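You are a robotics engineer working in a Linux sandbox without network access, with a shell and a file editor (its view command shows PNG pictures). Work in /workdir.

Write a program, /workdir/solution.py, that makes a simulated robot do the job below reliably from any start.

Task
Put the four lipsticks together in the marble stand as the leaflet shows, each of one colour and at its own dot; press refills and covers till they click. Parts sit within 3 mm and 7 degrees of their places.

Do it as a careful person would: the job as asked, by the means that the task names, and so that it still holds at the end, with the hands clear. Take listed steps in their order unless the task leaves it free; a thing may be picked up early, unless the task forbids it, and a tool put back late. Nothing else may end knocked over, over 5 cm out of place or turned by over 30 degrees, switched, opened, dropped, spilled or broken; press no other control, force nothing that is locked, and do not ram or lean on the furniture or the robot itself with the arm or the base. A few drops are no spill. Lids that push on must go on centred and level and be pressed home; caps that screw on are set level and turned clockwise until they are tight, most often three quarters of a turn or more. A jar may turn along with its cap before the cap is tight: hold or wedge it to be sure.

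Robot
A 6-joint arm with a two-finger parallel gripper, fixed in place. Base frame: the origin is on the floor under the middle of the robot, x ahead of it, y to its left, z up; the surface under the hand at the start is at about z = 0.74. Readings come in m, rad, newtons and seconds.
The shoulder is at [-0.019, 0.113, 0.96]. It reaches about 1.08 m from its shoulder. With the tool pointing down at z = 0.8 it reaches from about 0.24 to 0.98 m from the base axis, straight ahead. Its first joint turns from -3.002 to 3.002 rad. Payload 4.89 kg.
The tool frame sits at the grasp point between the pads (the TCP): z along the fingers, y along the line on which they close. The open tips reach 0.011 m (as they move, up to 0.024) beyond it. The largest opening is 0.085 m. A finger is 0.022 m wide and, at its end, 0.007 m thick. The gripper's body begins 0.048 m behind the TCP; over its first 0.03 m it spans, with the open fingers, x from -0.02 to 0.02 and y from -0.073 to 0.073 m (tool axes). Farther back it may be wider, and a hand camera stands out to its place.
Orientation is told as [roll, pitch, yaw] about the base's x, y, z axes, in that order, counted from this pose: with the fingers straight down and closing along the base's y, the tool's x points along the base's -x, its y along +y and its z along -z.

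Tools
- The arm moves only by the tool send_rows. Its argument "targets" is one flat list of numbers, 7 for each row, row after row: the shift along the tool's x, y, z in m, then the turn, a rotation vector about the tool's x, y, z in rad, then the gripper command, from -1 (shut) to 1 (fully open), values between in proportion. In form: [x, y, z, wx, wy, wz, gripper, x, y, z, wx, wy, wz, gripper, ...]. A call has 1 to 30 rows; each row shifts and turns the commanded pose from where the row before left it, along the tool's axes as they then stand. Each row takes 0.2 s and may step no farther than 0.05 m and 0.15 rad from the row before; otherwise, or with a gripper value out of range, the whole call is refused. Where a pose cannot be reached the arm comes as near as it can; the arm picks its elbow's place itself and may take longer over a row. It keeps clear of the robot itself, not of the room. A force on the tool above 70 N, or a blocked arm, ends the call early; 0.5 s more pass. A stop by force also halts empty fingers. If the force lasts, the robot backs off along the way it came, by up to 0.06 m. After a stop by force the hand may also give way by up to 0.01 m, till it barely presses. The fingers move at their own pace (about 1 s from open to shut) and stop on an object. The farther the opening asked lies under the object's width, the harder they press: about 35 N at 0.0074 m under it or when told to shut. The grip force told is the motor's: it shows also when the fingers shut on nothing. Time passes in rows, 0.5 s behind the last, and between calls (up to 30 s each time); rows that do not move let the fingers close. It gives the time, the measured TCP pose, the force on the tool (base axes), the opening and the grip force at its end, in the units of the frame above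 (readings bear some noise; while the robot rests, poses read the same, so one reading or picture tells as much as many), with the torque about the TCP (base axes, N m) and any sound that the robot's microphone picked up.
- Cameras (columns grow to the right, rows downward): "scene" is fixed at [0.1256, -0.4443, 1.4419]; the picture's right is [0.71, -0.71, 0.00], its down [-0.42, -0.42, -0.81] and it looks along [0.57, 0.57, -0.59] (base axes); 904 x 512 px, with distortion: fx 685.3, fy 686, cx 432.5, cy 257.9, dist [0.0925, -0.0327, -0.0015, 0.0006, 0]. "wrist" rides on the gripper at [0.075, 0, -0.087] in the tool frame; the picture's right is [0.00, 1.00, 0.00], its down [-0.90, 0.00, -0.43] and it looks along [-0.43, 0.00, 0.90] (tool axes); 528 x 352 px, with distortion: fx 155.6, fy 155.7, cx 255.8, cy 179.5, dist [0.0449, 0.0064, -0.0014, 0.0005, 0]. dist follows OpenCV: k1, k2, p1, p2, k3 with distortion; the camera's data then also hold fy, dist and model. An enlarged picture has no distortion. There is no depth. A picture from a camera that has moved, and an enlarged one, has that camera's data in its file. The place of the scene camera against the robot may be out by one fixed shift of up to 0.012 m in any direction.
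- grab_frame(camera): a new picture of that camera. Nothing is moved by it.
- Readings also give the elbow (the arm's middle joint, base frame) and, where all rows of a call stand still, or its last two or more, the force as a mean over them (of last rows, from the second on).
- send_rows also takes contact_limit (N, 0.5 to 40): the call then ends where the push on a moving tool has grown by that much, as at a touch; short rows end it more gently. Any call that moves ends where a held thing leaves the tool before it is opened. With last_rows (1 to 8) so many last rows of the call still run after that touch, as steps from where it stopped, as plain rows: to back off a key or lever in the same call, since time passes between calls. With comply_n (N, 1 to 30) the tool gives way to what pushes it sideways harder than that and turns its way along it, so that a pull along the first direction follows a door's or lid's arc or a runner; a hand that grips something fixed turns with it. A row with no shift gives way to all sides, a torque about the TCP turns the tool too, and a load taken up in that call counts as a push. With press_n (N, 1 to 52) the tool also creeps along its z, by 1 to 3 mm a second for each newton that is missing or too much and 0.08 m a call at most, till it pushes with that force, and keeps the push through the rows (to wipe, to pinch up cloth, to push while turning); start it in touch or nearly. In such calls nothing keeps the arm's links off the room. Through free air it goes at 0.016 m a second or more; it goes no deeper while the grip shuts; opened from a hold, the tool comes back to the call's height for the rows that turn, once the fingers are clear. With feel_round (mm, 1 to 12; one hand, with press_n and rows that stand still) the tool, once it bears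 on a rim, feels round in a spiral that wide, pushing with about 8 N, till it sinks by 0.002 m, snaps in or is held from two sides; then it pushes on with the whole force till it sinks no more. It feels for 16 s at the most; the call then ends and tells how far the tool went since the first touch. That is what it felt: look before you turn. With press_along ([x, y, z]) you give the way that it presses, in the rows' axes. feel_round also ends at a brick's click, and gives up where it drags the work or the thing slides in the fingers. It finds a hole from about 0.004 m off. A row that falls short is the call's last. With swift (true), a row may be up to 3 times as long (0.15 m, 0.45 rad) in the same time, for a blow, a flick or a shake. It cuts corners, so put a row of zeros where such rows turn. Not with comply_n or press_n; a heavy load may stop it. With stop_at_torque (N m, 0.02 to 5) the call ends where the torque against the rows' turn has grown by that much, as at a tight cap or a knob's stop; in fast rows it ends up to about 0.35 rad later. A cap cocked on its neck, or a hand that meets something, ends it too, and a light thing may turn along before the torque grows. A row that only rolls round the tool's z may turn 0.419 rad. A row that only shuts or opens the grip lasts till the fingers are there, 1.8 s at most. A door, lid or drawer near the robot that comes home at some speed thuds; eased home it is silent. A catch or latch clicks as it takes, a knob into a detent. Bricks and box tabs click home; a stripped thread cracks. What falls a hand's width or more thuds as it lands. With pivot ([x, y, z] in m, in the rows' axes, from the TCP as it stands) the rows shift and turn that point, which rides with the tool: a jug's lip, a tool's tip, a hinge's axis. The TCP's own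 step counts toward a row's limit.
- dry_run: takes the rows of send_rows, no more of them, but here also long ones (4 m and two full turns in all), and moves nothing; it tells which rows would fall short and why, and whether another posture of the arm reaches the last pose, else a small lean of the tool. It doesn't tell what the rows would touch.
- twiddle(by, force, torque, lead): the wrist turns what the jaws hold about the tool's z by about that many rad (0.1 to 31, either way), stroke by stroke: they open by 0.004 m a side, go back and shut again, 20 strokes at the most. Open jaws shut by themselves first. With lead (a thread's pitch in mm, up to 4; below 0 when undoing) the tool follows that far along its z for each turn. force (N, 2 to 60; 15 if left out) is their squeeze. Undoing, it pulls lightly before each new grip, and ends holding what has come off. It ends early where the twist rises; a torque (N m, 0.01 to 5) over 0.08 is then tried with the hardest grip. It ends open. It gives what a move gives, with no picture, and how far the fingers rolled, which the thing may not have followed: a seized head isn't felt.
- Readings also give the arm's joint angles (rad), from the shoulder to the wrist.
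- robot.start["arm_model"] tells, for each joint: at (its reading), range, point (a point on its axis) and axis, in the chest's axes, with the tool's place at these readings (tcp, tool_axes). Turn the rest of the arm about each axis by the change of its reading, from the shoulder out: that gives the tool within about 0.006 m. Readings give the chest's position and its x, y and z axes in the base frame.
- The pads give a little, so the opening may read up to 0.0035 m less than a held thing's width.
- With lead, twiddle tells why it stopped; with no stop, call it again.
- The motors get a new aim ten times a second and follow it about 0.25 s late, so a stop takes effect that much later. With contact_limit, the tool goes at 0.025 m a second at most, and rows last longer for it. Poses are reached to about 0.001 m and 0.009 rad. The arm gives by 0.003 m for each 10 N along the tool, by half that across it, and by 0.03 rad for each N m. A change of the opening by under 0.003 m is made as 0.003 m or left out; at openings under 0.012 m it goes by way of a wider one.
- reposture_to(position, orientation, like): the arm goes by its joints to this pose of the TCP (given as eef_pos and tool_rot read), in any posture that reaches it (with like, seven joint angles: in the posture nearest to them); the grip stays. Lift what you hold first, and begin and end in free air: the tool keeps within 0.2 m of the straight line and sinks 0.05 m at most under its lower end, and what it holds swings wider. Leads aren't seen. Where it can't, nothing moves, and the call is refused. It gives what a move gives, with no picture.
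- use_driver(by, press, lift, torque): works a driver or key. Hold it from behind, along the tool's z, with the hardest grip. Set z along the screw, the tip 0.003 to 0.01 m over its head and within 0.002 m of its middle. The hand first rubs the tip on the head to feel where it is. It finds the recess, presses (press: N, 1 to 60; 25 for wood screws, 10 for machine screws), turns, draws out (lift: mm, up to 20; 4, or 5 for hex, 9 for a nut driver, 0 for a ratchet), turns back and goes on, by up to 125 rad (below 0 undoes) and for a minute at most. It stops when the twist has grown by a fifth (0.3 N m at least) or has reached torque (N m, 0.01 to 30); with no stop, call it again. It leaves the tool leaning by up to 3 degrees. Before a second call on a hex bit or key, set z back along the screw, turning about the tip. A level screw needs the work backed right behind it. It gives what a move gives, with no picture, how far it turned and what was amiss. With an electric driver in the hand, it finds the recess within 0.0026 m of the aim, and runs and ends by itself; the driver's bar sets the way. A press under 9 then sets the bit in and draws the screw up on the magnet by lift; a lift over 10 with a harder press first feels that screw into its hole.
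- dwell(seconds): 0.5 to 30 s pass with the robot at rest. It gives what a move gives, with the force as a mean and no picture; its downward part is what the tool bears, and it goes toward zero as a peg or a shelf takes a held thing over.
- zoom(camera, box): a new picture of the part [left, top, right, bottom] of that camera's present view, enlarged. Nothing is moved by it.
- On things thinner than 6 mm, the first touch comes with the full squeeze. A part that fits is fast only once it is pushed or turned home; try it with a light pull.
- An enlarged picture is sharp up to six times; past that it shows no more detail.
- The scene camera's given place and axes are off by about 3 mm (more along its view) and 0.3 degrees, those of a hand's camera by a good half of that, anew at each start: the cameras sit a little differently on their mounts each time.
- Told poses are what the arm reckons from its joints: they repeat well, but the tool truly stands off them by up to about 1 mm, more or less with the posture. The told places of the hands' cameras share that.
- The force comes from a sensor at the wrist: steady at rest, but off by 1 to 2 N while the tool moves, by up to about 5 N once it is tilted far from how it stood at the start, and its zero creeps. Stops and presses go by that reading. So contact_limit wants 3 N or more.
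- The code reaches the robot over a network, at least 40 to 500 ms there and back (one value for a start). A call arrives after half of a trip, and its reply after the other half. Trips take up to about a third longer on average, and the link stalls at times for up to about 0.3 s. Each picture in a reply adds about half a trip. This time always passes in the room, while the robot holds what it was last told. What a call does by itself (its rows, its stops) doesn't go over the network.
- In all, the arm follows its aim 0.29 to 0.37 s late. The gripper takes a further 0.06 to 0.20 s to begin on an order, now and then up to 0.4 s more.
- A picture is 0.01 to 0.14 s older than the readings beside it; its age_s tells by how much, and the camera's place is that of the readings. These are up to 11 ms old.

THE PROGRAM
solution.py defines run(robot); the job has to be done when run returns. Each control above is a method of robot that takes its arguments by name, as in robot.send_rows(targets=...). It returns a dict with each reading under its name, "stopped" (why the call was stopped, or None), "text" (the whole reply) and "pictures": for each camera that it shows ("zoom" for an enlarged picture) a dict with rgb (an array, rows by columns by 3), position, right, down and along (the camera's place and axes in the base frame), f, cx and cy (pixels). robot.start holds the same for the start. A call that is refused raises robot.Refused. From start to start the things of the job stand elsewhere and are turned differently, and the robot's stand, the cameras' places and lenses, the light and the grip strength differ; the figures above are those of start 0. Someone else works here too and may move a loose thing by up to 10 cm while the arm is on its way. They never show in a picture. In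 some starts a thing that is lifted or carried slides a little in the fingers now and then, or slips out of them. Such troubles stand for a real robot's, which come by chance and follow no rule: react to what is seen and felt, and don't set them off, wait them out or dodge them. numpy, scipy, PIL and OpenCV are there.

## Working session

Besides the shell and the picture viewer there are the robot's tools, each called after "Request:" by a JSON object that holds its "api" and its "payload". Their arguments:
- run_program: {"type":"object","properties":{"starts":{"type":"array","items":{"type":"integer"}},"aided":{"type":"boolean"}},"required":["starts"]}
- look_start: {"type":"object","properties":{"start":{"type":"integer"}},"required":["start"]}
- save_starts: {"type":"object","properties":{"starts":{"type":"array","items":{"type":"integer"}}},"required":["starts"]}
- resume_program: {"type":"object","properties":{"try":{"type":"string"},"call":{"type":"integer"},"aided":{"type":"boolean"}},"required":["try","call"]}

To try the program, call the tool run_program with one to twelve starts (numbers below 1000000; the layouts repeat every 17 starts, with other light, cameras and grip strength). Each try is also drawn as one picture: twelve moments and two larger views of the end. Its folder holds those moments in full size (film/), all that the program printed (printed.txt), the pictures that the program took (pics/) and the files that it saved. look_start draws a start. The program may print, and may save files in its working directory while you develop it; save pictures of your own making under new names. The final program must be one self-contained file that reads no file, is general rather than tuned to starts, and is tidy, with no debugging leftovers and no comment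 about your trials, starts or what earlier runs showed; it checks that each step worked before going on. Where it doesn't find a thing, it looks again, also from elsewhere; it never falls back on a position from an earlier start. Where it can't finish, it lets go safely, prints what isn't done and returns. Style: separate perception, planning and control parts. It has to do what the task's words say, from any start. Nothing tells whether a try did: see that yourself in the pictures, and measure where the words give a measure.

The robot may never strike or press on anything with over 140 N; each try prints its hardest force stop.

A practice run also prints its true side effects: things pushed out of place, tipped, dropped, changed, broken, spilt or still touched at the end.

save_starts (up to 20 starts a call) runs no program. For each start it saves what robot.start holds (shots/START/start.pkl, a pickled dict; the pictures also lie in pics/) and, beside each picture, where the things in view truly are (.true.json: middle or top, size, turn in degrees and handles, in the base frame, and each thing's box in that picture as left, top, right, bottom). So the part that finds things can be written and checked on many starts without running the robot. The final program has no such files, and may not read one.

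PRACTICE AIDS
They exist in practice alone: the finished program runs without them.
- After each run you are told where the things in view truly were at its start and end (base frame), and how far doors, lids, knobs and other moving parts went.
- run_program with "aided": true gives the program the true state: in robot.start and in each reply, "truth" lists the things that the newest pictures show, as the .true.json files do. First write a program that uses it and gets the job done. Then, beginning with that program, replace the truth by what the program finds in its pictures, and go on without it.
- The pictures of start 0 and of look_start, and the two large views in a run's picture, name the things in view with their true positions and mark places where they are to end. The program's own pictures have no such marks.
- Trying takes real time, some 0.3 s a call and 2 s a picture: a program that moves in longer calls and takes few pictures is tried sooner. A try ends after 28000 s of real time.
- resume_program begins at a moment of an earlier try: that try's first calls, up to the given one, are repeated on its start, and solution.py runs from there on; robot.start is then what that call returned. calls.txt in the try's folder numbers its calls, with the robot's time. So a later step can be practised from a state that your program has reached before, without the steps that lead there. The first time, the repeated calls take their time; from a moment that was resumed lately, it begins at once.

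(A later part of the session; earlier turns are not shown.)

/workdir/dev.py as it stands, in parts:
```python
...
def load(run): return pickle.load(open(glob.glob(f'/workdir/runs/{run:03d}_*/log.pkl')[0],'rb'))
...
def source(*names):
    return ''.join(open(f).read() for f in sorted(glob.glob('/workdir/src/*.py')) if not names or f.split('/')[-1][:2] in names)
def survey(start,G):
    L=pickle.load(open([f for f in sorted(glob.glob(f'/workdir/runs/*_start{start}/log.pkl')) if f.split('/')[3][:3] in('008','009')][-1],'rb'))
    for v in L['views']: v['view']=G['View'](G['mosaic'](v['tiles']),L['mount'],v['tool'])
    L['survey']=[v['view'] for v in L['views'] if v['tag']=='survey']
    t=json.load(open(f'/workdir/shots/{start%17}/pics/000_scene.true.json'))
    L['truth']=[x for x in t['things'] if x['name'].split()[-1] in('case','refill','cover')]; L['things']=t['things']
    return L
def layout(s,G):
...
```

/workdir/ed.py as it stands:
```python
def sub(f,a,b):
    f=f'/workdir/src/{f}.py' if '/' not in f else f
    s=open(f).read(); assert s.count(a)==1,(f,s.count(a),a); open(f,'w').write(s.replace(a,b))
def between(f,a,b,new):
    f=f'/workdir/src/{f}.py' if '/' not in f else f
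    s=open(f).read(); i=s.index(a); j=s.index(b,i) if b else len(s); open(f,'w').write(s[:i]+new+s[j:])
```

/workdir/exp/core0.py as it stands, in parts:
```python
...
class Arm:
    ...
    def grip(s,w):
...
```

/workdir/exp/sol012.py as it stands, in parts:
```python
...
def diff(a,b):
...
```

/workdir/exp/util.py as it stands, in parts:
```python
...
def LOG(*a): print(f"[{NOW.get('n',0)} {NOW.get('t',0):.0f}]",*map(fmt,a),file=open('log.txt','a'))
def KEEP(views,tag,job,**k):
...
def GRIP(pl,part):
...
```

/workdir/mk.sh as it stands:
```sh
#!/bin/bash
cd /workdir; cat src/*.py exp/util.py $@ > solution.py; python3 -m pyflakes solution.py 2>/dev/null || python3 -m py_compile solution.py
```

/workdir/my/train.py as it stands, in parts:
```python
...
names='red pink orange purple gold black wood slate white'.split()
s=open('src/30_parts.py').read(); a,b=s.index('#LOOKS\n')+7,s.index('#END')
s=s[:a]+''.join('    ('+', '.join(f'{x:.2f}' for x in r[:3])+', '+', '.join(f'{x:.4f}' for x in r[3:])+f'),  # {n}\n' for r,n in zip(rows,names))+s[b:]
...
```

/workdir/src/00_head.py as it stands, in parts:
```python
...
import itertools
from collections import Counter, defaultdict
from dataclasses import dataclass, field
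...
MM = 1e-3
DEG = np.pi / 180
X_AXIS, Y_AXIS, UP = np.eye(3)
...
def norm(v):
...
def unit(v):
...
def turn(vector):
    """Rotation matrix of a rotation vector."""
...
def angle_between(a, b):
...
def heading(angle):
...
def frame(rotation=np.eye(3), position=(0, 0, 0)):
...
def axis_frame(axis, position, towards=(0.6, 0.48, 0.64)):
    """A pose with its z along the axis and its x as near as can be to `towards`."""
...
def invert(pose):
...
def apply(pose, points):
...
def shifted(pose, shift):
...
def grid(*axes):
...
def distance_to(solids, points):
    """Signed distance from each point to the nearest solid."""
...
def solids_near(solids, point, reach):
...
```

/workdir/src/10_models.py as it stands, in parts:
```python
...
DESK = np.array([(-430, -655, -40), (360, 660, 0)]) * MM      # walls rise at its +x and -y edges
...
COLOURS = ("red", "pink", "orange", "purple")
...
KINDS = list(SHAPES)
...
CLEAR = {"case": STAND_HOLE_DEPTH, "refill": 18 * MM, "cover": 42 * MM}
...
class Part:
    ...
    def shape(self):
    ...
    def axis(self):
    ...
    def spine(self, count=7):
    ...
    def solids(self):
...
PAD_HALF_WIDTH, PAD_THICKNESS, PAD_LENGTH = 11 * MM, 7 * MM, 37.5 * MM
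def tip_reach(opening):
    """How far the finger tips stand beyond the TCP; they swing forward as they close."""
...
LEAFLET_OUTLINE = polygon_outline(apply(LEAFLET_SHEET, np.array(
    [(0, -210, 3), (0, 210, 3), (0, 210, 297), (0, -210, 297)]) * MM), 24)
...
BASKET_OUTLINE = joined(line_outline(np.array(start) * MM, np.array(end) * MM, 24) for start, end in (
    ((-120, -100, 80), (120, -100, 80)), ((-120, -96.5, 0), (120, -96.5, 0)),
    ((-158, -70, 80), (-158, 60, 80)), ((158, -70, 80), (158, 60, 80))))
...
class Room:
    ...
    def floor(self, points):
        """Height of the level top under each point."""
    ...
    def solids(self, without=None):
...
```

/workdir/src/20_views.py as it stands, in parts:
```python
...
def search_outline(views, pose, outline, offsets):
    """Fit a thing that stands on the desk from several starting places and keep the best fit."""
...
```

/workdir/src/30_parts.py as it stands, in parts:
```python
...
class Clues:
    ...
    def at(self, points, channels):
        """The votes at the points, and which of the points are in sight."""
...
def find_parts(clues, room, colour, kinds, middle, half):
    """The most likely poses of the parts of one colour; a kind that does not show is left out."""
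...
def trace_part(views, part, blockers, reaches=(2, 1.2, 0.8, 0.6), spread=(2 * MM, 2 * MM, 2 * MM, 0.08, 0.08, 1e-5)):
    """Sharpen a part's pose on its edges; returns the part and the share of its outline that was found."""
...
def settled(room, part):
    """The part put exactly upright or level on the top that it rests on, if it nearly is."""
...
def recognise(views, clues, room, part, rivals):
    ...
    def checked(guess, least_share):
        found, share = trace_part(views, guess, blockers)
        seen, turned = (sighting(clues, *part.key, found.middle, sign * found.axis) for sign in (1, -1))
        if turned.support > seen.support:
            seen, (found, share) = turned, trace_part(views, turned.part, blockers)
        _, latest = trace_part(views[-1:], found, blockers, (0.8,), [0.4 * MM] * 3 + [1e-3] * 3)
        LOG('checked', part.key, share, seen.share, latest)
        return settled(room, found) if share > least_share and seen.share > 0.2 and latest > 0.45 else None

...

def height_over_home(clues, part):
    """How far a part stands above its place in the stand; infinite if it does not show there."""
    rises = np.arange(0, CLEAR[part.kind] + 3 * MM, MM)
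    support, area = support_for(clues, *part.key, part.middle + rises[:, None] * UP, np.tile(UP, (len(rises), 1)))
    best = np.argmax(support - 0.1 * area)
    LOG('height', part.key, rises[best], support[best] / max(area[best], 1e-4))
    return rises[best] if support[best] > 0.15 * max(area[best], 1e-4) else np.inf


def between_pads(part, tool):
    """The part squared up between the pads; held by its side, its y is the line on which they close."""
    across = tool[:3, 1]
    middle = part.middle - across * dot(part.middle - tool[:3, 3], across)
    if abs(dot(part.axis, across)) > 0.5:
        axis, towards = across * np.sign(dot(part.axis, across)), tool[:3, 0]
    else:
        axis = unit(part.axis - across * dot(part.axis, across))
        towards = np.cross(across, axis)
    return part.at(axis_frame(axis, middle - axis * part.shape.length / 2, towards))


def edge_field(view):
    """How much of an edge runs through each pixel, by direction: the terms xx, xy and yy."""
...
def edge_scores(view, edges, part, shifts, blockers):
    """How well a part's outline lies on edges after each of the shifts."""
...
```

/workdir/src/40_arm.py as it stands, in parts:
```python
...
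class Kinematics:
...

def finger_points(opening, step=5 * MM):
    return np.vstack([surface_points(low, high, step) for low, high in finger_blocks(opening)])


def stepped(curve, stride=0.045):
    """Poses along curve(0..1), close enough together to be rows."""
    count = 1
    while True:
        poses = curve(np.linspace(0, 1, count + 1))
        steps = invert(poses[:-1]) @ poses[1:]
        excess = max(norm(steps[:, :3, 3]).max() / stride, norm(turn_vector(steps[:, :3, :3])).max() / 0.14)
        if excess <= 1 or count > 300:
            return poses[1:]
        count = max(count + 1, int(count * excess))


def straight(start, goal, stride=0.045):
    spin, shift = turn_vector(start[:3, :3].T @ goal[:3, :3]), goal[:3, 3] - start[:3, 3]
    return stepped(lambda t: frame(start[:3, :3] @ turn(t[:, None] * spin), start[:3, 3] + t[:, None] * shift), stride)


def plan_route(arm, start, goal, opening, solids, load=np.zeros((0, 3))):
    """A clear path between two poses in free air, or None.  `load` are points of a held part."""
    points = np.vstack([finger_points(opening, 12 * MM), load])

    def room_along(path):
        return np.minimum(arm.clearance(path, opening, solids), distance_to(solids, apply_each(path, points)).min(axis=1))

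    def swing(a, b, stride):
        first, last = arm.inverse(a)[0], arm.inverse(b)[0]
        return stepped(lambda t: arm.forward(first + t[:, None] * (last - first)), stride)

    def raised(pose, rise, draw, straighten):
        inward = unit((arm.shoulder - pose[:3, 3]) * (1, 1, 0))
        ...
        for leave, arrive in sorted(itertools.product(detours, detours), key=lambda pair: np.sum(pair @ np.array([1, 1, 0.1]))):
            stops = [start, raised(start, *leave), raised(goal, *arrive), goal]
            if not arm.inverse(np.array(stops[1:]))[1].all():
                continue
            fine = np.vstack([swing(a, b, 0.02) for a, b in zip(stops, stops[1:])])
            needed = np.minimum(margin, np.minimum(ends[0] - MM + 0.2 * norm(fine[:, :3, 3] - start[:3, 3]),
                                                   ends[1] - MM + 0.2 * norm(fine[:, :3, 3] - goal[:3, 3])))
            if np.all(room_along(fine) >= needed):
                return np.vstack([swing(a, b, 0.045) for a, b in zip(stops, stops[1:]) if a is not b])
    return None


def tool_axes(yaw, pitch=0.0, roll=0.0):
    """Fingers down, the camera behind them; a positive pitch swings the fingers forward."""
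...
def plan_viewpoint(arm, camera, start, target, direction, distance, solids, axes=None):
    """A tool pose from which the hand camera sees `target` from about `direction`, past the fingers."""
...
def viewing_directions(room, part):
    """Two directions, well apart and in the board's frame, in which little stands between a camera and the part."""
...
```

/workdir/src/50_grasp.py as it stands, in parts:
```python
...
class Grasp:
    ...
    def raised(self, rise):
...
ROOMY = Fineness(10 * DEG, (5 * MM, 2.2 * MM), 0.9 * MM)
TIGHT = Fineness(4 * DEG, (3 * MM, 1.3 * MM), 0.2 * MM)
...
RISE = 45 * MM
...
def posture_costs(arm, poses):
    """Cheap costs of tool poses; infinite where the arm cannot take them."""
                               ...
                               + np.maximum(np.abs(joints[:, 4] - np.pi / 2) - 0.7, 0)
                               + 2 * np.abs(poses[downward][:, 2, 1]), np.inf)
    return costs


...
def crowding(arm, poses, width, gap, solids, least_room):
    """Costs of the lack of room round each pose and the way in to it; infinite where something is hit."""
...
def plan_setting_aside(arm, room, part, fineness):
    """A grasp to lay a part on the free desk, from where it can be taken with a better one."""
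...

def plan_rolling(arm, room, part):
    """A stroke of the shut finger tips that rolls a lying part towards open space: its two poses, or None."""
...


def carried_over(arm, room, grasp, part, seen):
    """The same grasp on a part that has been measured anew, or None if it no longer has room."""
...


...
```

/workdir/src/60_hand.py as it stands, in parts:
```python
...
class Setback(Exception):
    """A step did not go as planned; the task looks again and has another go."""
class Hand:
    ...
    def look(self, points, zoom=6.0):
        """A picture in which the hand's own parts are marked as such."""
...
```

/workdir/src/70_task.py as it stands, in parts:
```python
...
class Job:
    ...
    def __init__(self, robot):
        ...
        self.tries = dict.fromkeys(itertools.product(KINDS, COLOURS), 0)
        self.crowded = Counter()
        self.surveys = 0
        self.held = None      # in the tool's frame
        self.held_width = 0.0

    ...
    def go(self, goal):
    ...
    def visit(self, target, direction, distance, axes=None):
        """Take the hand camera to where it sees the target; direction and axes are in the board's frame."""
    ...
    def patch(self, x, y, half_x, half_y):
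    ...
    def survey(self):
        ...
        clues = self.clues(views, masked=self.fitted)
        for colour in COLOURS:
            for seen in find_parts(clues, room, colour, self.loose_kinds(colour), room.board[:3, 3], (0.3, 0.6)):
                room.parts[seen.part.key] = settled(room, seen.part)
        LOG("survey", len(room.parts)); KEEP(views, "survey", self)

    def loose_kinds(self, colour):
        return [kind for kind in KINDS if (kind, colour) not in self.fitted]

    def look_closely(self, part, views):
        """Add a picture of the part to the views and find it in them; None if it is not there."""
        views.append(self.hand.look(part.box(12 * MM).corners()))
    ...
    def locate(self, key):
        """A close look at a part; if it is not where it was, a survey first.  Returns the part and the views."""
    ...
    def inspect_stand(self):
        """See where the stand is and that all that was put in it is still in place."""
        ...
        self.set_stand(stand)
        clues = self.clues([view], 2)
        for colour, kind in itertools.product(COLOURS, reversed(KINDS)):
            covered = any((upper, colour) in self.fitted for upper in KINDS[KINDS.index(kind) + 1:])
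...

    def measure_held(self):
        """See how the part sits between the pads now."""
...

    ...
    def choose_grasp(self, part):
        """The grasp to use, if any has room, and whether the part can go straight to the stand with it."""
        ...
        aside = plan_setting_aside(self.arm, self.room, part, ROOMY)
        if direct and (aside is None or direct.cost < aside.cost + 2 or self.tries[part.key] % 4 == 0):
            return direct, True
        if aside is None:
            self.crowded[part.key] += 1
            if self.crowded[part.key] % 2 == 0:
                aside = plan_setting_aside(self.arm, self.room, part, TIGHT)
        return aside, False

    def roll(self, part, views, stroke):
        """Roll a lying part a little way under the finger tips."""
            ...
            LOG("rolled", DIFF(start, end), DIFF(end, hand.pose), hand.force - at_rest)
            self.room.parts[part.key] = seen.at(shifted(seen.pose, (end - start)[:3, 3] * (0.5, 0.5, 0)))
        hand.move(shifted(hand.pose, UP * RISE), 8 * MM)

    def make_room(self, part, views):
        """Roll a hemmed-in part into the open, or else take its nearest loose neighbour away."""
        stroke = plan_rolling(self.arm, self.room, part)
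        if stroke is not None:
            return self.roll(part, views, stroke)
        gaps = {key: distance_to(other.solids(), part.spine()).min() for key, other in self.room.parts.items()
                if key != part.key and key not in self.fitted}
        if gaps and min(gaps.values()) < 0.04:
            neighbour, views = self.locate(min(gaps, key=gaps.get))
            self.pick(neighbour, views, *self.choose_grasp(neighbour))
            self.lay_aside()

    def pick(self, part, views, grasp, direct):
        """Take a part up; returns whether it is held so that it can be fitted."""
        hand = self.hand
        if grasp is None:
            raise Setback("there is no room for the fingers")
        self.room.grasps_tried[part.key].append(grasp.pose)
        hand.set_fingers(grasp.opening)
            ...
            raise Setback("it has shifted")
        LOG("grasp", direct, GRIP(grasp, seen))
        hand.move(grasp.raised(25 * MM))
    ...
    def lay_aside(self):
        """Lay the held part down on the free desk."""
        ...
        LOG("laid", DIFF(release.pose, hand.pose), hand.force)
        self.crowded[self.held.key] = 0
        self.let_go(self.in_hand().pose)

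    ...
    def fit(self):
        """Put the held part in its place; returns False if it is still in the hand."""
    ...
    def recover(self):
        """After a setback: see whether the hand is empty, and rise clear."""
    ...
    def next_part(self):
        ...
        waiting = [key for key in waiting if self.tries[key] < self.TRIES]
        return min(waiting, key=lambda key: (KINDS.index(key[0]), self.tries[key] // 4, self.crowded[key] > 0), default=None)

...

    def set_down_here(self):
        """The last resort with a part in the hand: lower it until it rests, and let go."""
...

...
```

```bash
cd /workdir && python3 - <<'EOF'
from ed import *
# inspection by edges
between('30_parts','def height_over_home','def between_pads','''def trace_fitted(view, part, blockers):
    """A part that was put in the stand, at whatever height it shows over its place; None if it does not."""
    blockers = solids_near(blockers, part.middle, 0.09)
    rises = np.arange(0, CLEAR[part.kind], 0.5 * MM)[:, None] * UP
    rise = rises[edge_scores(view, edge_field(view), part, rises, blockers).argmax()]
    for guess in (part, part.at(shifted(part.pose, rise))):
        found, share = trace_part([view], guess, blockers, (2, 1, 0.7), (0.5 * MM, 0.5 * MM, 2 * MM, 0.01, 0.01, 1e-5))
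        LOG('height', part.key, (found.middle - part.middle)[2] * 1e3, share)
        if share > 0.68:
            return found
    return None


''')
s=open('src/30_parts.py').read()
i=s.index('def trace_fitted'); j=s.index('def between_pads'); blk=s[i:j]; s=s[:i]+s[j:]+'\n\n'+blk.rstrip()+'\n'; open('src/30_parts.py','w').write(s)
sub('30_parts','''        return settled(room, found) if share > least_share and seen.share > 0.2 and latest > 0.45 else None''',
'''        coloured = seen.share > (-0.1 if share > 0.85 else 0.2)
        return settled(room, found) if share > least_share and coloured and latest > 0.45 else None''')
between('70_task','        clues = self.clues([view], 2)\n        for colour, kind','    def measure_held','''        for colour in COLOURS:
            for kind in [kind for kind in KINDS if (kind, colour) in self.fitted][-1:]:
                part = room.parts[kind, colour]
                seen = trace_fitted(view, part, room.solids(without=part))
                if seen is None or norm(seen.middle - part.middle) > 2.5 * MM:
                    print(f"{colour} {kind}: it is not seen in its place")
                    self.fitted.remove(part.key)
                    room.parts[part.key] = seen or part

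''')
# gentle carrying
sub('40_arm','''    points = np.vstack([finger_points(opening, 12 * MM), load])
''','''    points = np.vstack([finger_points(opening, 12 * MM), load])
    pace = CARRYING_STRIDE if len(load) else LONG_STRIDE
''')
sub('40_arm','swing(a, b, 0.045) for a, b in zip(stops, stops[1:]) if a is not b','swing(a, b, pace) for a, b in zip(stops, stops[1:])')
sub('40_arm','def stepped(curve, stride=0.045):','def stepped(curve, stride):')
sub('40_arm','def straight(start, goal, stride=0.045):','def straight(start, goal, stride):')
sub('40_arm','''def finger_points(''','''LONG_STRIDE = 45 * MM
CARRYING_STRIDE = 16 * MM      # slow, so that a part that slips out does not roll far


def finger_points(''')
# survey
between('70_task','    def survey','    def loose_kinds','''    def look_over(self, x, y, direction, pitch):
        """A view of a stretch of the desk, if there is a place to look from; x and y are on the board."""
        try:
            self.visit(apply(self.room.board, (x, y, 0)), direction, 0.36, tool_axes(0, pitch))
        except Setback:
            self.recover()
            return []
        low, high = np.maximum((x - 0.24, y - 0.33), DESK[0, :2]), np.minimum((x + 0.22, y + 0.33), DESK[1, :2])
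        return [self.hand.look(self.patch(*(low + high) / 2, *(high - low) / 2), 3)]

    def survey(self):
        """Look over the desk for the parts that are still loose; later times also round its edges, and from other places."""
        room, views = self.room, []
        sideways = (0, 0.4, -0.4)[self.surveys % 3]
        for index, y in enumerate(np.linspace(-0.36, 0.36, 5)):
            if (index + self.surveys) % 2:
                views += self.look_over(0, y, (0, sideways, -1), 0)
            else:
                views += self.look_over(-0.04, y, (0.7, -sideways, -1), 30 * DEG)
            if index == 2 and not self.surveys:
                leaflet = self.hand.look(self.patch(0.25, 0, 0.12, 0.25), 2)
        if self.surveys:
            for y in (0.4, 0.13, -0.13, -0.4):
                views += self.look_over(-0.28, y, (0, sideways, -1), 0)
            for y in (-0.42, 0.35):
                views += self.look_over(0.18, y, (0.4, sideways, -1), 20 * DEG)
        else:
            room.leaflet, _ = search_outline(views + [leaflet], room.leaflet, LEAFLET_OUTLINE,
                                             grid([0], np.arange(-0.15, 0.16, 0.03), [0]))
            room.basket, _ = search_outline(views, room.basket, BASKET_OUTLINE, grid(*[(-0.03, 0, 0.03)] * 2, [0]))
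        self.surveys += 1
        room.parts = {key: room.parts[key] for key in self.fitted}
        clues = self.clues(views, masked=self.fitted)
        middle, half = apply(room.board, DESK.mean(axis=0)), (DESK[1, :2] - DESK[0, :2]) / 2
        for colour in COLOURS:
            for seen in find_parts(clues, room, colour, self.loose_kinds(colour), middle, half):
                room.parts[seen.part.key] = settled(room, seen.part)
        LOG("survey", len(room.parts), len(views)); KEEP(views, "survey", self)

''')
sub('70_task','''aside.cost + 2 or self.tries[part.key] % 4 == 0):''','''aside.cost + 2 or part.key == self.last_laid):''')
sub('70_task','''        self.crowded[self.held.key] = 0
''','''        self.crowded[self.held.key], self.last_laid = 0, self.held.key
''')
sub('70_task','''        self.surveys = 0
''','''        self.last_laid = None
        self.surveys = 0
''')
EOF
cat > my/v8.py <<'EOF'
from dev import *
exec(source('00','10','20','30','40','50'))
for s,c in ((2,'orange'),(3,'orange'),(6,'red'),(8,'red'),(8,'pink'),(13,'orange'),(14,'orange'),(16,'orange')):
    room,arm=layout(s,globals()); part=room.parts['refill',c]
    room.parts={k:p for k,p in room.parts.items() if k[0]!='case'}
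    st=plan_rolling(arm,room,part)
    print(s,c,np.round(apply(invert(room.board),part.middle)*1e3),np.round(room.board[:3,:3].T@part.axis,2),None if st is None else (round(angle_between(st[0][:3,2],-UP)/DEG),np.round(room.board[:3,:3].T@(st[1]-st[0])[:3,3]*1e3)))
EOF
./py my/v8.py; grep -v -E "checked|height|push" runs/020_start3/log.txt | awk '/== refill-orange/{p=1} /== refill-purple|== cover/{p=0} p' | grep -E "==|grasp|shut|rolled|look" | cut -c1-100; grep -v -E "checked|height|push" runs/020_start2/log.txt | awk '/== refill-orange/{p=1} /== refill-purple|== cover/{p=0} p' | grep -E "==|grasp|shut|rolled|look" | cut -c1-100
```

```text
2 orange [148. 262.   8.] [-0.11 -0.99 -0.  ] None
3 orange [ 17. 347.  16.] [-0.99 -0.11  0.02] None
6 red [ 78. 314.  17.] [-0.05 -1.    0.05] None
8 red [ 26. 359.   8.] [-1.   -0.04  0.06] (6, array([-1., 32.,  1.]))
8 pink [135. 105.   7.] [ 0.18  0.98 -0.02] (25, array([-30.,   5.,  -7.]))
13 orange [ 87. 298.  14.] [-0.35  0.94 -0.03] None
14 orange [127. 197.   8.] [-0.86 -0.51  0.03] (10, array([-16.,  27.,  -3.]))
16 orange [ 77. 274.  16.] [0.03 1.   0.01] (0, array([32., -1.,  0.]))
[835 1278] == refill-orange 1
[841 1287] look refill-orange d[-0.3, 0.2, 0.0] 0.9deg true[-0.4, 0.5, -0.9] 0
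[895 1392] == refill-orange 2
[901 1402] look refill-orange d[0.0, 0.1, 0.0] 0.0deg true[-0.3, 0.6, -0.9] 0
[905 1410] look refill-orange d[0.0, -0.1, 0.0] 0.0deg true[-0.3, 0.5, -0.9] 0
[905 1410] grasp False 8.5(a45B r-17 g3.0 d1.0 h29 w17)
[909 1420] shut 0.0163 32.10 [2.9, 0.9, 2.3]
[917 1439] == refill-orange 3
[923 1447] look refill-orange d[0.7, 0.2, -0.1] 0.4deg true[-0.4, 0.7, -1.9] 0
[927 1457] look refill-orange d[0.4, 0.1, 0.0] 0.3deg true[-0.2, 0.8, -1.9] 0
[927 1457] grasp True 3.1(a30A r-4 g5.0 d5.0 h26 w17)
[931 1467] shut 0.0168 31.90 [3.5, -2.1, -2.5]
[303 374] == refill-orange 1
[309 381] look refill-orange d[-1.4, -0.9, 0.0] 0.7deg true[0.3, -0.2, -2.8] 0
[348 436] == refill-orange 2
[354 444] look refill-orange d[0.1, 0.0, 0.0] 0.0deg true[0.4, -0.2, -2.8] 0
[359 454] look refill-orange d[0.5, 0.1, 0.0] 0.3deg true[1.1, -0.2, -2.8] 0
[360 457] == refill-orange 3
[366 465] look refill-orange d[-0.5, -0.1, 0.0] 0.3deg true[0.5, -0.3, -2.8] 0
[366 465] == refill-orange 4
[372 473] look refill-orange d[-0.1, 0.1, 0.0] 0.1deg true[0.3, -0.2, -2.8] 0
[377 481] look refill-orange d[-0.0, 0.0, 0.0] 0.0deg true[0.3, -0.2, -2.8] 0
[377 481] grasp False 4.6(a60A r8 g3.0 d5.0 h29 w17)
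[381 488] shut 0.0168 36.40 [-0.6, -1.0, 1.0]
[389 504] == refill-orange 5
[395 513] look refill-orange d[0.2, -1.3, -0.5] 0.2deg true[0.3, -0.8, -1.8] 0
[399 521] look refill-orange d[-0.1, 0.7, 2.1] 0.9deg true[0.2, -0.1, 0.7] -1
[399 521] grasp True 3.0(a30A r-3 g5.0 d5.0 h26 w17)
[403 529] shut 0.0168 36.90 [0.0, -1.8, 0.9]
```

```bash
cd /workdir && python3 - <<'EOF'
from ed import *
between('50_grasp','def plan_rolling','def carried_over','''def open_side(arm, part, solids):
    """The level direction in which a lying part is best rolled, and how far it can go."""
    ways, steps = unit(np.cross(UP, part.axis)) * [[1], [-1]], np.arange(0, 50, 2) * MM
    gaps = distance_to(solids, part.spine() + (steps[:, None, None] * ways)[:, :, None]).min(axis=2)
    runs = np.cumprod(gaps > np.minimum(gaps[0], part.shape.radius) - 1.5 * MM, axis=0).sum(axis=0) * 2 * MM
    headroom = distance_to(solids, part.middle + (UP + ways) * part.shape.radius)
    side = np.argmax(runs + headroom + 5 * MM * ways @ unit(arm.shoulder - part.middle))
    return ways[side], runs[side] - 4 * MM


def plan_rolling(arm, room, part):
    """A stroke of the shut finger tips over a lying part that rolls it into the open: start and end, or None."""
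    solids = room.solids(without=part)
    way, run = open_side(arm, part, solids)
    if abs(part.axis[2]) > 0.35 or run < 3 * MM:
        return None
    lean, tilt, lead, flip = grid(np.arange(-30, 41, 5) * DEG, np.arange(-30, 31, 15) * DEG,
                                  np.arange(-4, 9, 3) * MM, (1, -1)).T[..., None]
    inward = unit(np.cross(way, part.axis))
    inward, forward = (-inward * np.sign(inward[2]) * np.cos(angle) - way * np.sin(angle) for angle in (lean, lean - np.pi / 2))
    contact = axis_frame(inward, apply(part.pose, UP * part.shape.grip.mean()) - inward * part.shape.radius, flip * forward)
    tips = -flip * lead * X_AXIS - np.sign(tilt) * PAD_THICKNESS * Y_AXIS - tip_reach(0) * UP
    travel = np.minimum(lead + 8 * MM, run)
    starts = contact @ frame(turn(tilt * X_AXIS)) @ frame(position=tips)
    ends = shifted(starts, (way + forward) * travel)
    costs = (3 * np.abs(lean) + 2 * np.abs(tilt) - travel / (3 * MM))[:, 0]
    for poses in (starts, ends):
        costs += posture_costs(arm, poses) + crowding(arm, poses, 0, 0, solids, MM)
    return (starts[costs.argmin()], ends[costs.argmin()]) if np.isfinite(costs.min()) else None


''')
sub('50_grasp','+ 2 * np.abs(poses[downward][:, 2, 1]), np.inf)','+ 2 * np.abs(poses[downward][:, 2, 1]), np.inf)')
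EOF
sed -i "s/^    st=plan_rolling/    t=time.time(); st=plan_rolling/; s/\*1e3)))$/*1e3)),np.round(time.time()-t,1))/" my/v8.py; ./py my/v8.py; ./py my/v5.py
```

```text
2 orange [148. 262.   8.] [-0.11 -0.99 -0.  ] (33, array([-30.,   3.,  -8.])) 4.2
3 orange [ 17. 347.  16.] [-0.99 -0.11  0.02] (29, array([-3., 32.,  1.])) 3.3
6 red [ 78. 314.  17.] [-0.05 -1.    0.05] (28, array([32., -2.,  1.])) 5.1
8 red [ 26. 359.   8.] [-1.   -0.04  0.06] (6, array([-1., 32.,  1.])) 4.8
8 pink [135. 105.   7.] [ 0.18  0.98 -0.02] (25, array([-30.,   5.,  -7.])) 3.7
13 orange [ 87. 298.  14.] [-0.35  0.94 -0.03] (30, array([12.,  5.,  3.])) 4.3
14 orange [127. 197.   8.] [-0.86 -0.51  0.03] (10, array([-16.,  27.,  -3.])) 5.3
16 orange [ 77. 274.  16.] [0.03 1.   0.01] (0, array([32., -1.,  0.])) 3.6
[   2.6 -112.2    8.9] None 10.4 lean 40 [  0.3 -28.3 -10.3] [0.6  1.23 0.82 2.48 1.01 2.29]
[   2.7 -126.3    8.9] None 6.6 lean 20 [  0.3 -31.   -5.5] [ 0.66  1.29  0.5   2.01  1.3  -0.89]
[   2.8 -141.8    8.9] None 4.7 lean 20 [  0.3 -31.   -5.5] [ 0.65  1.24  0.6   2.06  1.29 -0.9 ]
[   2.9 -157.4    8.9] 3.8 3.2 lean 20 [-0.3 31.   5.5] [0.62 1.17 0.76 2.14 1.29 2.21]
[   2.8 -141.8    8.9] None 4.7 lean 20 [  0.3 -31.   -5.5] [ 0.65  1.24  0.6   2.06  1.29 -0.9 ]
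[   3.1 -109.     8.9] None None lean 40 [ -0.5 -17.7  -6.4] [0.6  1.22 0.85 2.53 1.02 2.33]
[   2.8 -117.8    8.9] None 7.8 lean 25 [ -0.9 -30.5  -6.8] [ 0.65  1.26  0.61  2.16  1.24 -0.84]
[   2.3 -133.     8.9] None 5.7 lean 20 [ -1.  -31.   -5.5] [ 0.66  1.26  0.57  2.06  1.3  -0.85]
[   1.8 -148.5    8.9] None 4.0 lean 15 [ -1.  -31.4  -4.1] [ 0.67  1.27  0.52  1.96  1.37 -0.86]
[   1.3 -164.2    8.9] 2.7 2.7 lean 15 [ 1.  31.4  4.1] [ 0.64  1.18  0.71  2.06  1.37 -0.88]
```

```bash
cd /workdir && python3 - <<'EOF'
from ed import *
sub('50_grasp','np.arange(-30, 41, 5)','np.arange(-30, 31, 5)')
sub('50_grasp','def carried_over(','''def rolled(room, part, stroke):
    """Where a stroke leaves a part: half as far as the fingers go, and farther if it rolls off a step."""
    shift = (stroke[1] - stroke[0])[:3, 3] * (0.5, 0.5, 0)
    drop = np.diff(room.floor(np.array([part.middle, part.middle + shift])))[0]
    return part.at(shifted(part.pose, shift if drop >= 0 else shift + unit(shift) * 25 * MM + UP * drop))


def plan_freeing(arm, room, part):
    """For a hemmed-in part: a narrow pinch, and a rolling stroke if that leads to a better hold.  Either may be None."""
    pinch, stroke = plan_setting_aside(arm, room, part, TIGHT), plan_rolling(arm, room, part)
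    if pinch and stroke:
        later = plan_setting_aside(arm, room, rolled(room, part, stroke), TIGHT)
        if later is None or later.cost > pinch.cost - 1:
            return pinch, None
    return pinch, stroke


def carried_over(''')
sub('70_task','''        if aside is None:
            self.crowded[part.key] += 1
            if self.crowded[part.key] % 2 == 0:
                aside = plan_setting_aside(self.arm, self.room, part, TIGHT)
''','')
sub('70_task','self.crowded = Counter()','self.crowded = set()')
sub('00_head','from collections import Counter, defaultdict','from collections import defaultdict')
sub('70_task','''        self.crowded[self.held.key], self.last_laid = 0, self.held.key
''','''        self.crowded.discard(self.held.key)
        self.last_laid = self.held.key
''')
sub('70_task','self.crowded[key] > 0), default','key in self.crowded), default')
sub('70_task','seen.at(shifted(seen.pose, (end - start)[:3, 3] * (0.5, 0.5, 0)))','rolled(self.room, seen, stroke)')
between('70_task','    def make_room','    def pick','''    def make_room(self, part, views):
        """Get a hemmed-in part out into the open, or else take its nearest loose neighbour away."""
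        pinch, stroke = plan_freeing(self.arm, self.room, part)
        if stroke:
            return self.roll(part, views, stroke)
        if pinch is None:
            gaps = {key: distance_to(other.solids(), part.spine()).min() for key, other in self.room.parts.items()
                    if key != part.key and key not in self.fitted}
            if gaps and min(gaps.values()) < 0.04:
                part, views = self.locate(min(gaps, key=gaps.get))
                pinch = self.choose_grasp(part)[0] or plan_setting_aside(self.arm, self.room, part, TIGHT)
        if pinch is None:
            raise Setback("there is no room for the fingers")
        self.pick(part, views, pinch)
        self.lay_aside()

''')
sub('70_task','''    def pick(self, part, views, grasp, direct):
        """Take a part up; returns whether it is held so that it can be fitted."""
        hand = self.hand
        if grasp is None:
            raise Setback("there is no room for the fingers")
''','''    def pick(self, part, views, grasp):
        """Take a last look from over the part, and take it up."""
        hand = self.hand
''')
sub('70_task','LOG("grasp", direct, GRIP(grasp, seen))','LOG("grasp", GRIP(grasp, seen))')
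sub('70_task','''12 * MM)
        return direct
''','''8 * MM)
''')
between('70_task','        if grasp is None:\n            if self.crowded[key] > 1','    def set_down_here','''        if grasp:
            self.pick(part, views, grasp)
            if direct and self.fit():
                self.inspect_stand()
            else:
                self.lay_aside()
        elif key in self.crowded:
            self.make_room(part, views)
        else:
            self.crowded.add(key)

''')
EOF
cat > my/v8.py <<'EOF'
from dev import *
exec(source('00','10','20','30','40','50'))
for s,c in [((1,'red'),(2,'orange'),(3,'orange'),(6,'red')),((8,'red'),(8,'pink'),(13,'orange'),(14,'orange'),(16,'orange'))][int(sys.argv[1])]:
    room,arm=layout(s,globals()); part=room.parts['refill',c]
    room.parts={k:p for k,p in room.parts.items() if k[0]!='case'}
    for i in range(4):
        t=time.time(); p,st=plan_freeing(arm,room,part)
        print(s,c,np.round(apply(invert(room.board),part.middle)*1e3),p and round(p.cost,1),st and (round(angle_between(st[0][:3,2],-UP)/DEG),np.round(room.board[:3,:3].T@(st[1]-st[0])[:3,3]*1e3)),np.round(time.time()-t,1))
        if not st: break
        part=rolled(room,part,st); r=plan_setting_aside(arm,room,part,ROOMY)
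        if r: print('   roomy',round(r.cost,1)); break
EOF
./py my/v8.py 0 > my/p1.txt & ./py my/v8.py 1; wait; cat my/p1.txt; ./mk.sh
```

```text
8 red [ 26. 359.   8.] 6.7 (6, array([-1., 32.,  1.])) 11.1
   roomy 2.7
8 pink [135. 105.   7.] 5.4 (25, array([-30.,   5.,  -7.])) 9.9
   roomy 4.0
13 orange [ 87. 298.  14.] 6.2 None 5.8
14 orange [127. 197.   8.] 5.8 (10, array([-16.,  27.,  -3.])) 9.5
   roomy 2.9
16 orange [ 77. 274.  16.] 4.7 (0, array([32., -1.,  0.])) 6.8
   roomy 1.3
1 red [  3. 438.   8.] None (30, array([ -0., -19.,  -5.])) 2.6
1 red [  3. 429.   8.] 7.5 (25, array([ -0., -31.,  -7.])) 8.4
1 red [  3. 414.   8.] 5.7 (20, array([ -0., -31.,  -5.])) 11.4
   roomy 5.3
2 orange [148. 262.   8.] 3.6 None 6.0
3 orange [ 17. 347.  16.] None (29, array([-3., 32.,  1.])) 3.7
3 orange [ 12. 388.   8.] 5.1 None 10.5
6 red [ 78. 314.  17.] 6.8 (28, array([32., -2.,  1.])) 10.4
   roomy 4.4
```

```bash
cd /workdir && cat > my/v9.py <<'EOF'
from dev import *
exec(source('00','10','20','30','40','50'))
cam=pickle.load(open('runs/020_start0/log.pkl','rb'))['camera']
rng=np.random.default_rng(0)
for s in map(int,sys.argv[1:]):
    room,arm=layout(s,globals()); room.parts={}
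    B=room.board[:3,:3]
    start=plan_viewpoint(arm,cam,arm.forward(np.array([.6,.2,1.5,1.7,1.57,.6])),room.board[:3,3],-UP,.36,room.solids())
    out=[]; cur=start
    for x,y,d,p in [(-.28,y,(0,0,-1),0) for y in (.4,.13,-.13,-.4)]+[(.18,y,(.4,0,-1),20*DEG) for y in(-.42,.35)]:
        T=apply(room.board,(x,y,0)); g=plan_viewpoint(arm,cam,cur,T,B@unit(d),.36,room.solids(),B@tool_axes(0,p))
        ok=g is not None and plan_route(arm,cur,g,.085,room.solids()) is not None
        out.append(('%d'%(angle_between(T-(g@cam)[:3,3],B@unit(d))/DEG) if ok else 'noway' if g is not None else 'none')); cur=g if ok else cur
    print(s,np.round(apply(invert(room.board),arm.shoulder)[:2],2),'survey',out)
    for x in (-.42,-.34):
        row=[]
        for y in (-.6,-.45,-.3,-.15,0,.15,.3,.45,.6):
            ax=heading(np.array(rng.uniform(0,6.28))); m=apply(room.board,(x,y,.0085)); part=Part('refill','red',axis_frame(ax,m-ax*.03)); room.parts={part.key:part}
            cur=start; o=''
            for d in viewing_directions(room,part):
                g=plan_viewpoint(arm,cam,cur,m,B@d,.2,room.solids())
                ok=g is not None and plan_route(arm,cur,g,.085,room.solids()) is not None
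                o+='v' if ok else 'W' if g is not None else 'N'; cur=g if ok else cur
            pl=plan_setting_aside(arm,room,part,ROOMY) or plan_setting_aside(arm,room,part,TIGHT)
            o+=('%.0f'%pl.cost+('' if plan_route(arm,cur,pl.raised(RISE),pl.opening,room.solids()) is not None else 'W')) if pl else 'X'
            row.append(f"{o}@{norm((m-arm.shoulder)[:2]):.2f}")
        print('   ',x,' '.join(row),flush=True)
EOF
./py my/v9.py 11 7 0 > my/p1.txt & ./py my/v9.py 4 6 12; wait; cat my/p1.txt
```

```text
4 [-0.57 -0.31] survey ['0', '0', '0', '0', '0', '7']
    -0.42 vv2@0.32 vv2@0.20 vv3@0.15 vv2@0.22 vv1@0.35 vv1@0.49 vv1@0.63 vv1@0.78 vv1@0.93
    -0.34 vv4@0.36 vv1@0.26 vv2@0.23 vv2@0.28 vv1@0.39 vv1@0.52 vv1@0.65 vv1@0.80 vv2@0.94
6 [-0.68 -0.31] survey ['0', '0', '0', '0', '0', '15']
    -0.42 vv1@0.40 vv1@0.30 vv1@0.26 vv1@0.31 vv1@0.40 vv1@0.53 vv1@0.66 vv1@0.80 vv2@0.94
    -0.34 vv1@0.45 vv1@0.37 vv1@0.34 vv1@0.38 vv1@0.46 vv1@0.57 vv1@0.70 vv1@0.83 vv2@0.97
12 [-0.56 -0.36] survey ['0', '0', '0', '0', '0', '10']
    -0.42 vv7@0.28 vv2@0.17 vv3@0.16 vv2@0.26 vv1@0.39 vv1@0.53 vv1@0.68 vv1@0.83 vv3@0.98
    -0.34 vv3@0.33 vv2@0.24 vv2@0.23 vv1@0.31 vv1@0.43 vv1@0.56 vv1@0.70 vv1@0.85 vv3@0.99
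11 [-0.62  0.08] survey ['0', '0', '0', '0', '0', '0']
    -0.42 vv1@0.71 vv1@0.57 vv1@0.43 vv1@0.30 vv2@0.21 vv2@0.21 vv1@0.29 vv1@0.42 vv1@0.55
    -0.34 vv3@0.74 vv1@0.60 vv1@0.47 vv1@0.36 vv1@0.29 vv1@0.28 vv1@0.35 vv1@0.46 vv1@0.59
7 [-0.68 -0.12] survey ['0', '0', '0', '0', '0', '7']
    -0.42 vv3@0.55 vv1@0.42 vv1@0.32 vv2@0.26 vv1@0.29 vv1@0.38 vv1@0.50 vv1@0.63 vv1@0.77
    -0.34 vv2@0.59 vv1@0.48 vv1@0.39 vv1@0.34 vv1@0.36 vv1@0.44 vv1@0.54 vv1@0.67 vv1@0.80
0 [-0.67 -0.07] survey ['0', '0', '0', '0', '0', '0']
    -0.42 vv5@0.59 vv1@0.46 vv1@0.34 vv1@0.26 vv1@0.25 vv1@0.33 vv1@0.44 vv1@0.57 vv1@0.71
    -0.34 vv2@0.63 vv1@0.50 vv1@0.40 vv1@0.34 vv1@0.33 vv1@0.39 vv1@0.49 vv1@0.61 vv1@0.74
```

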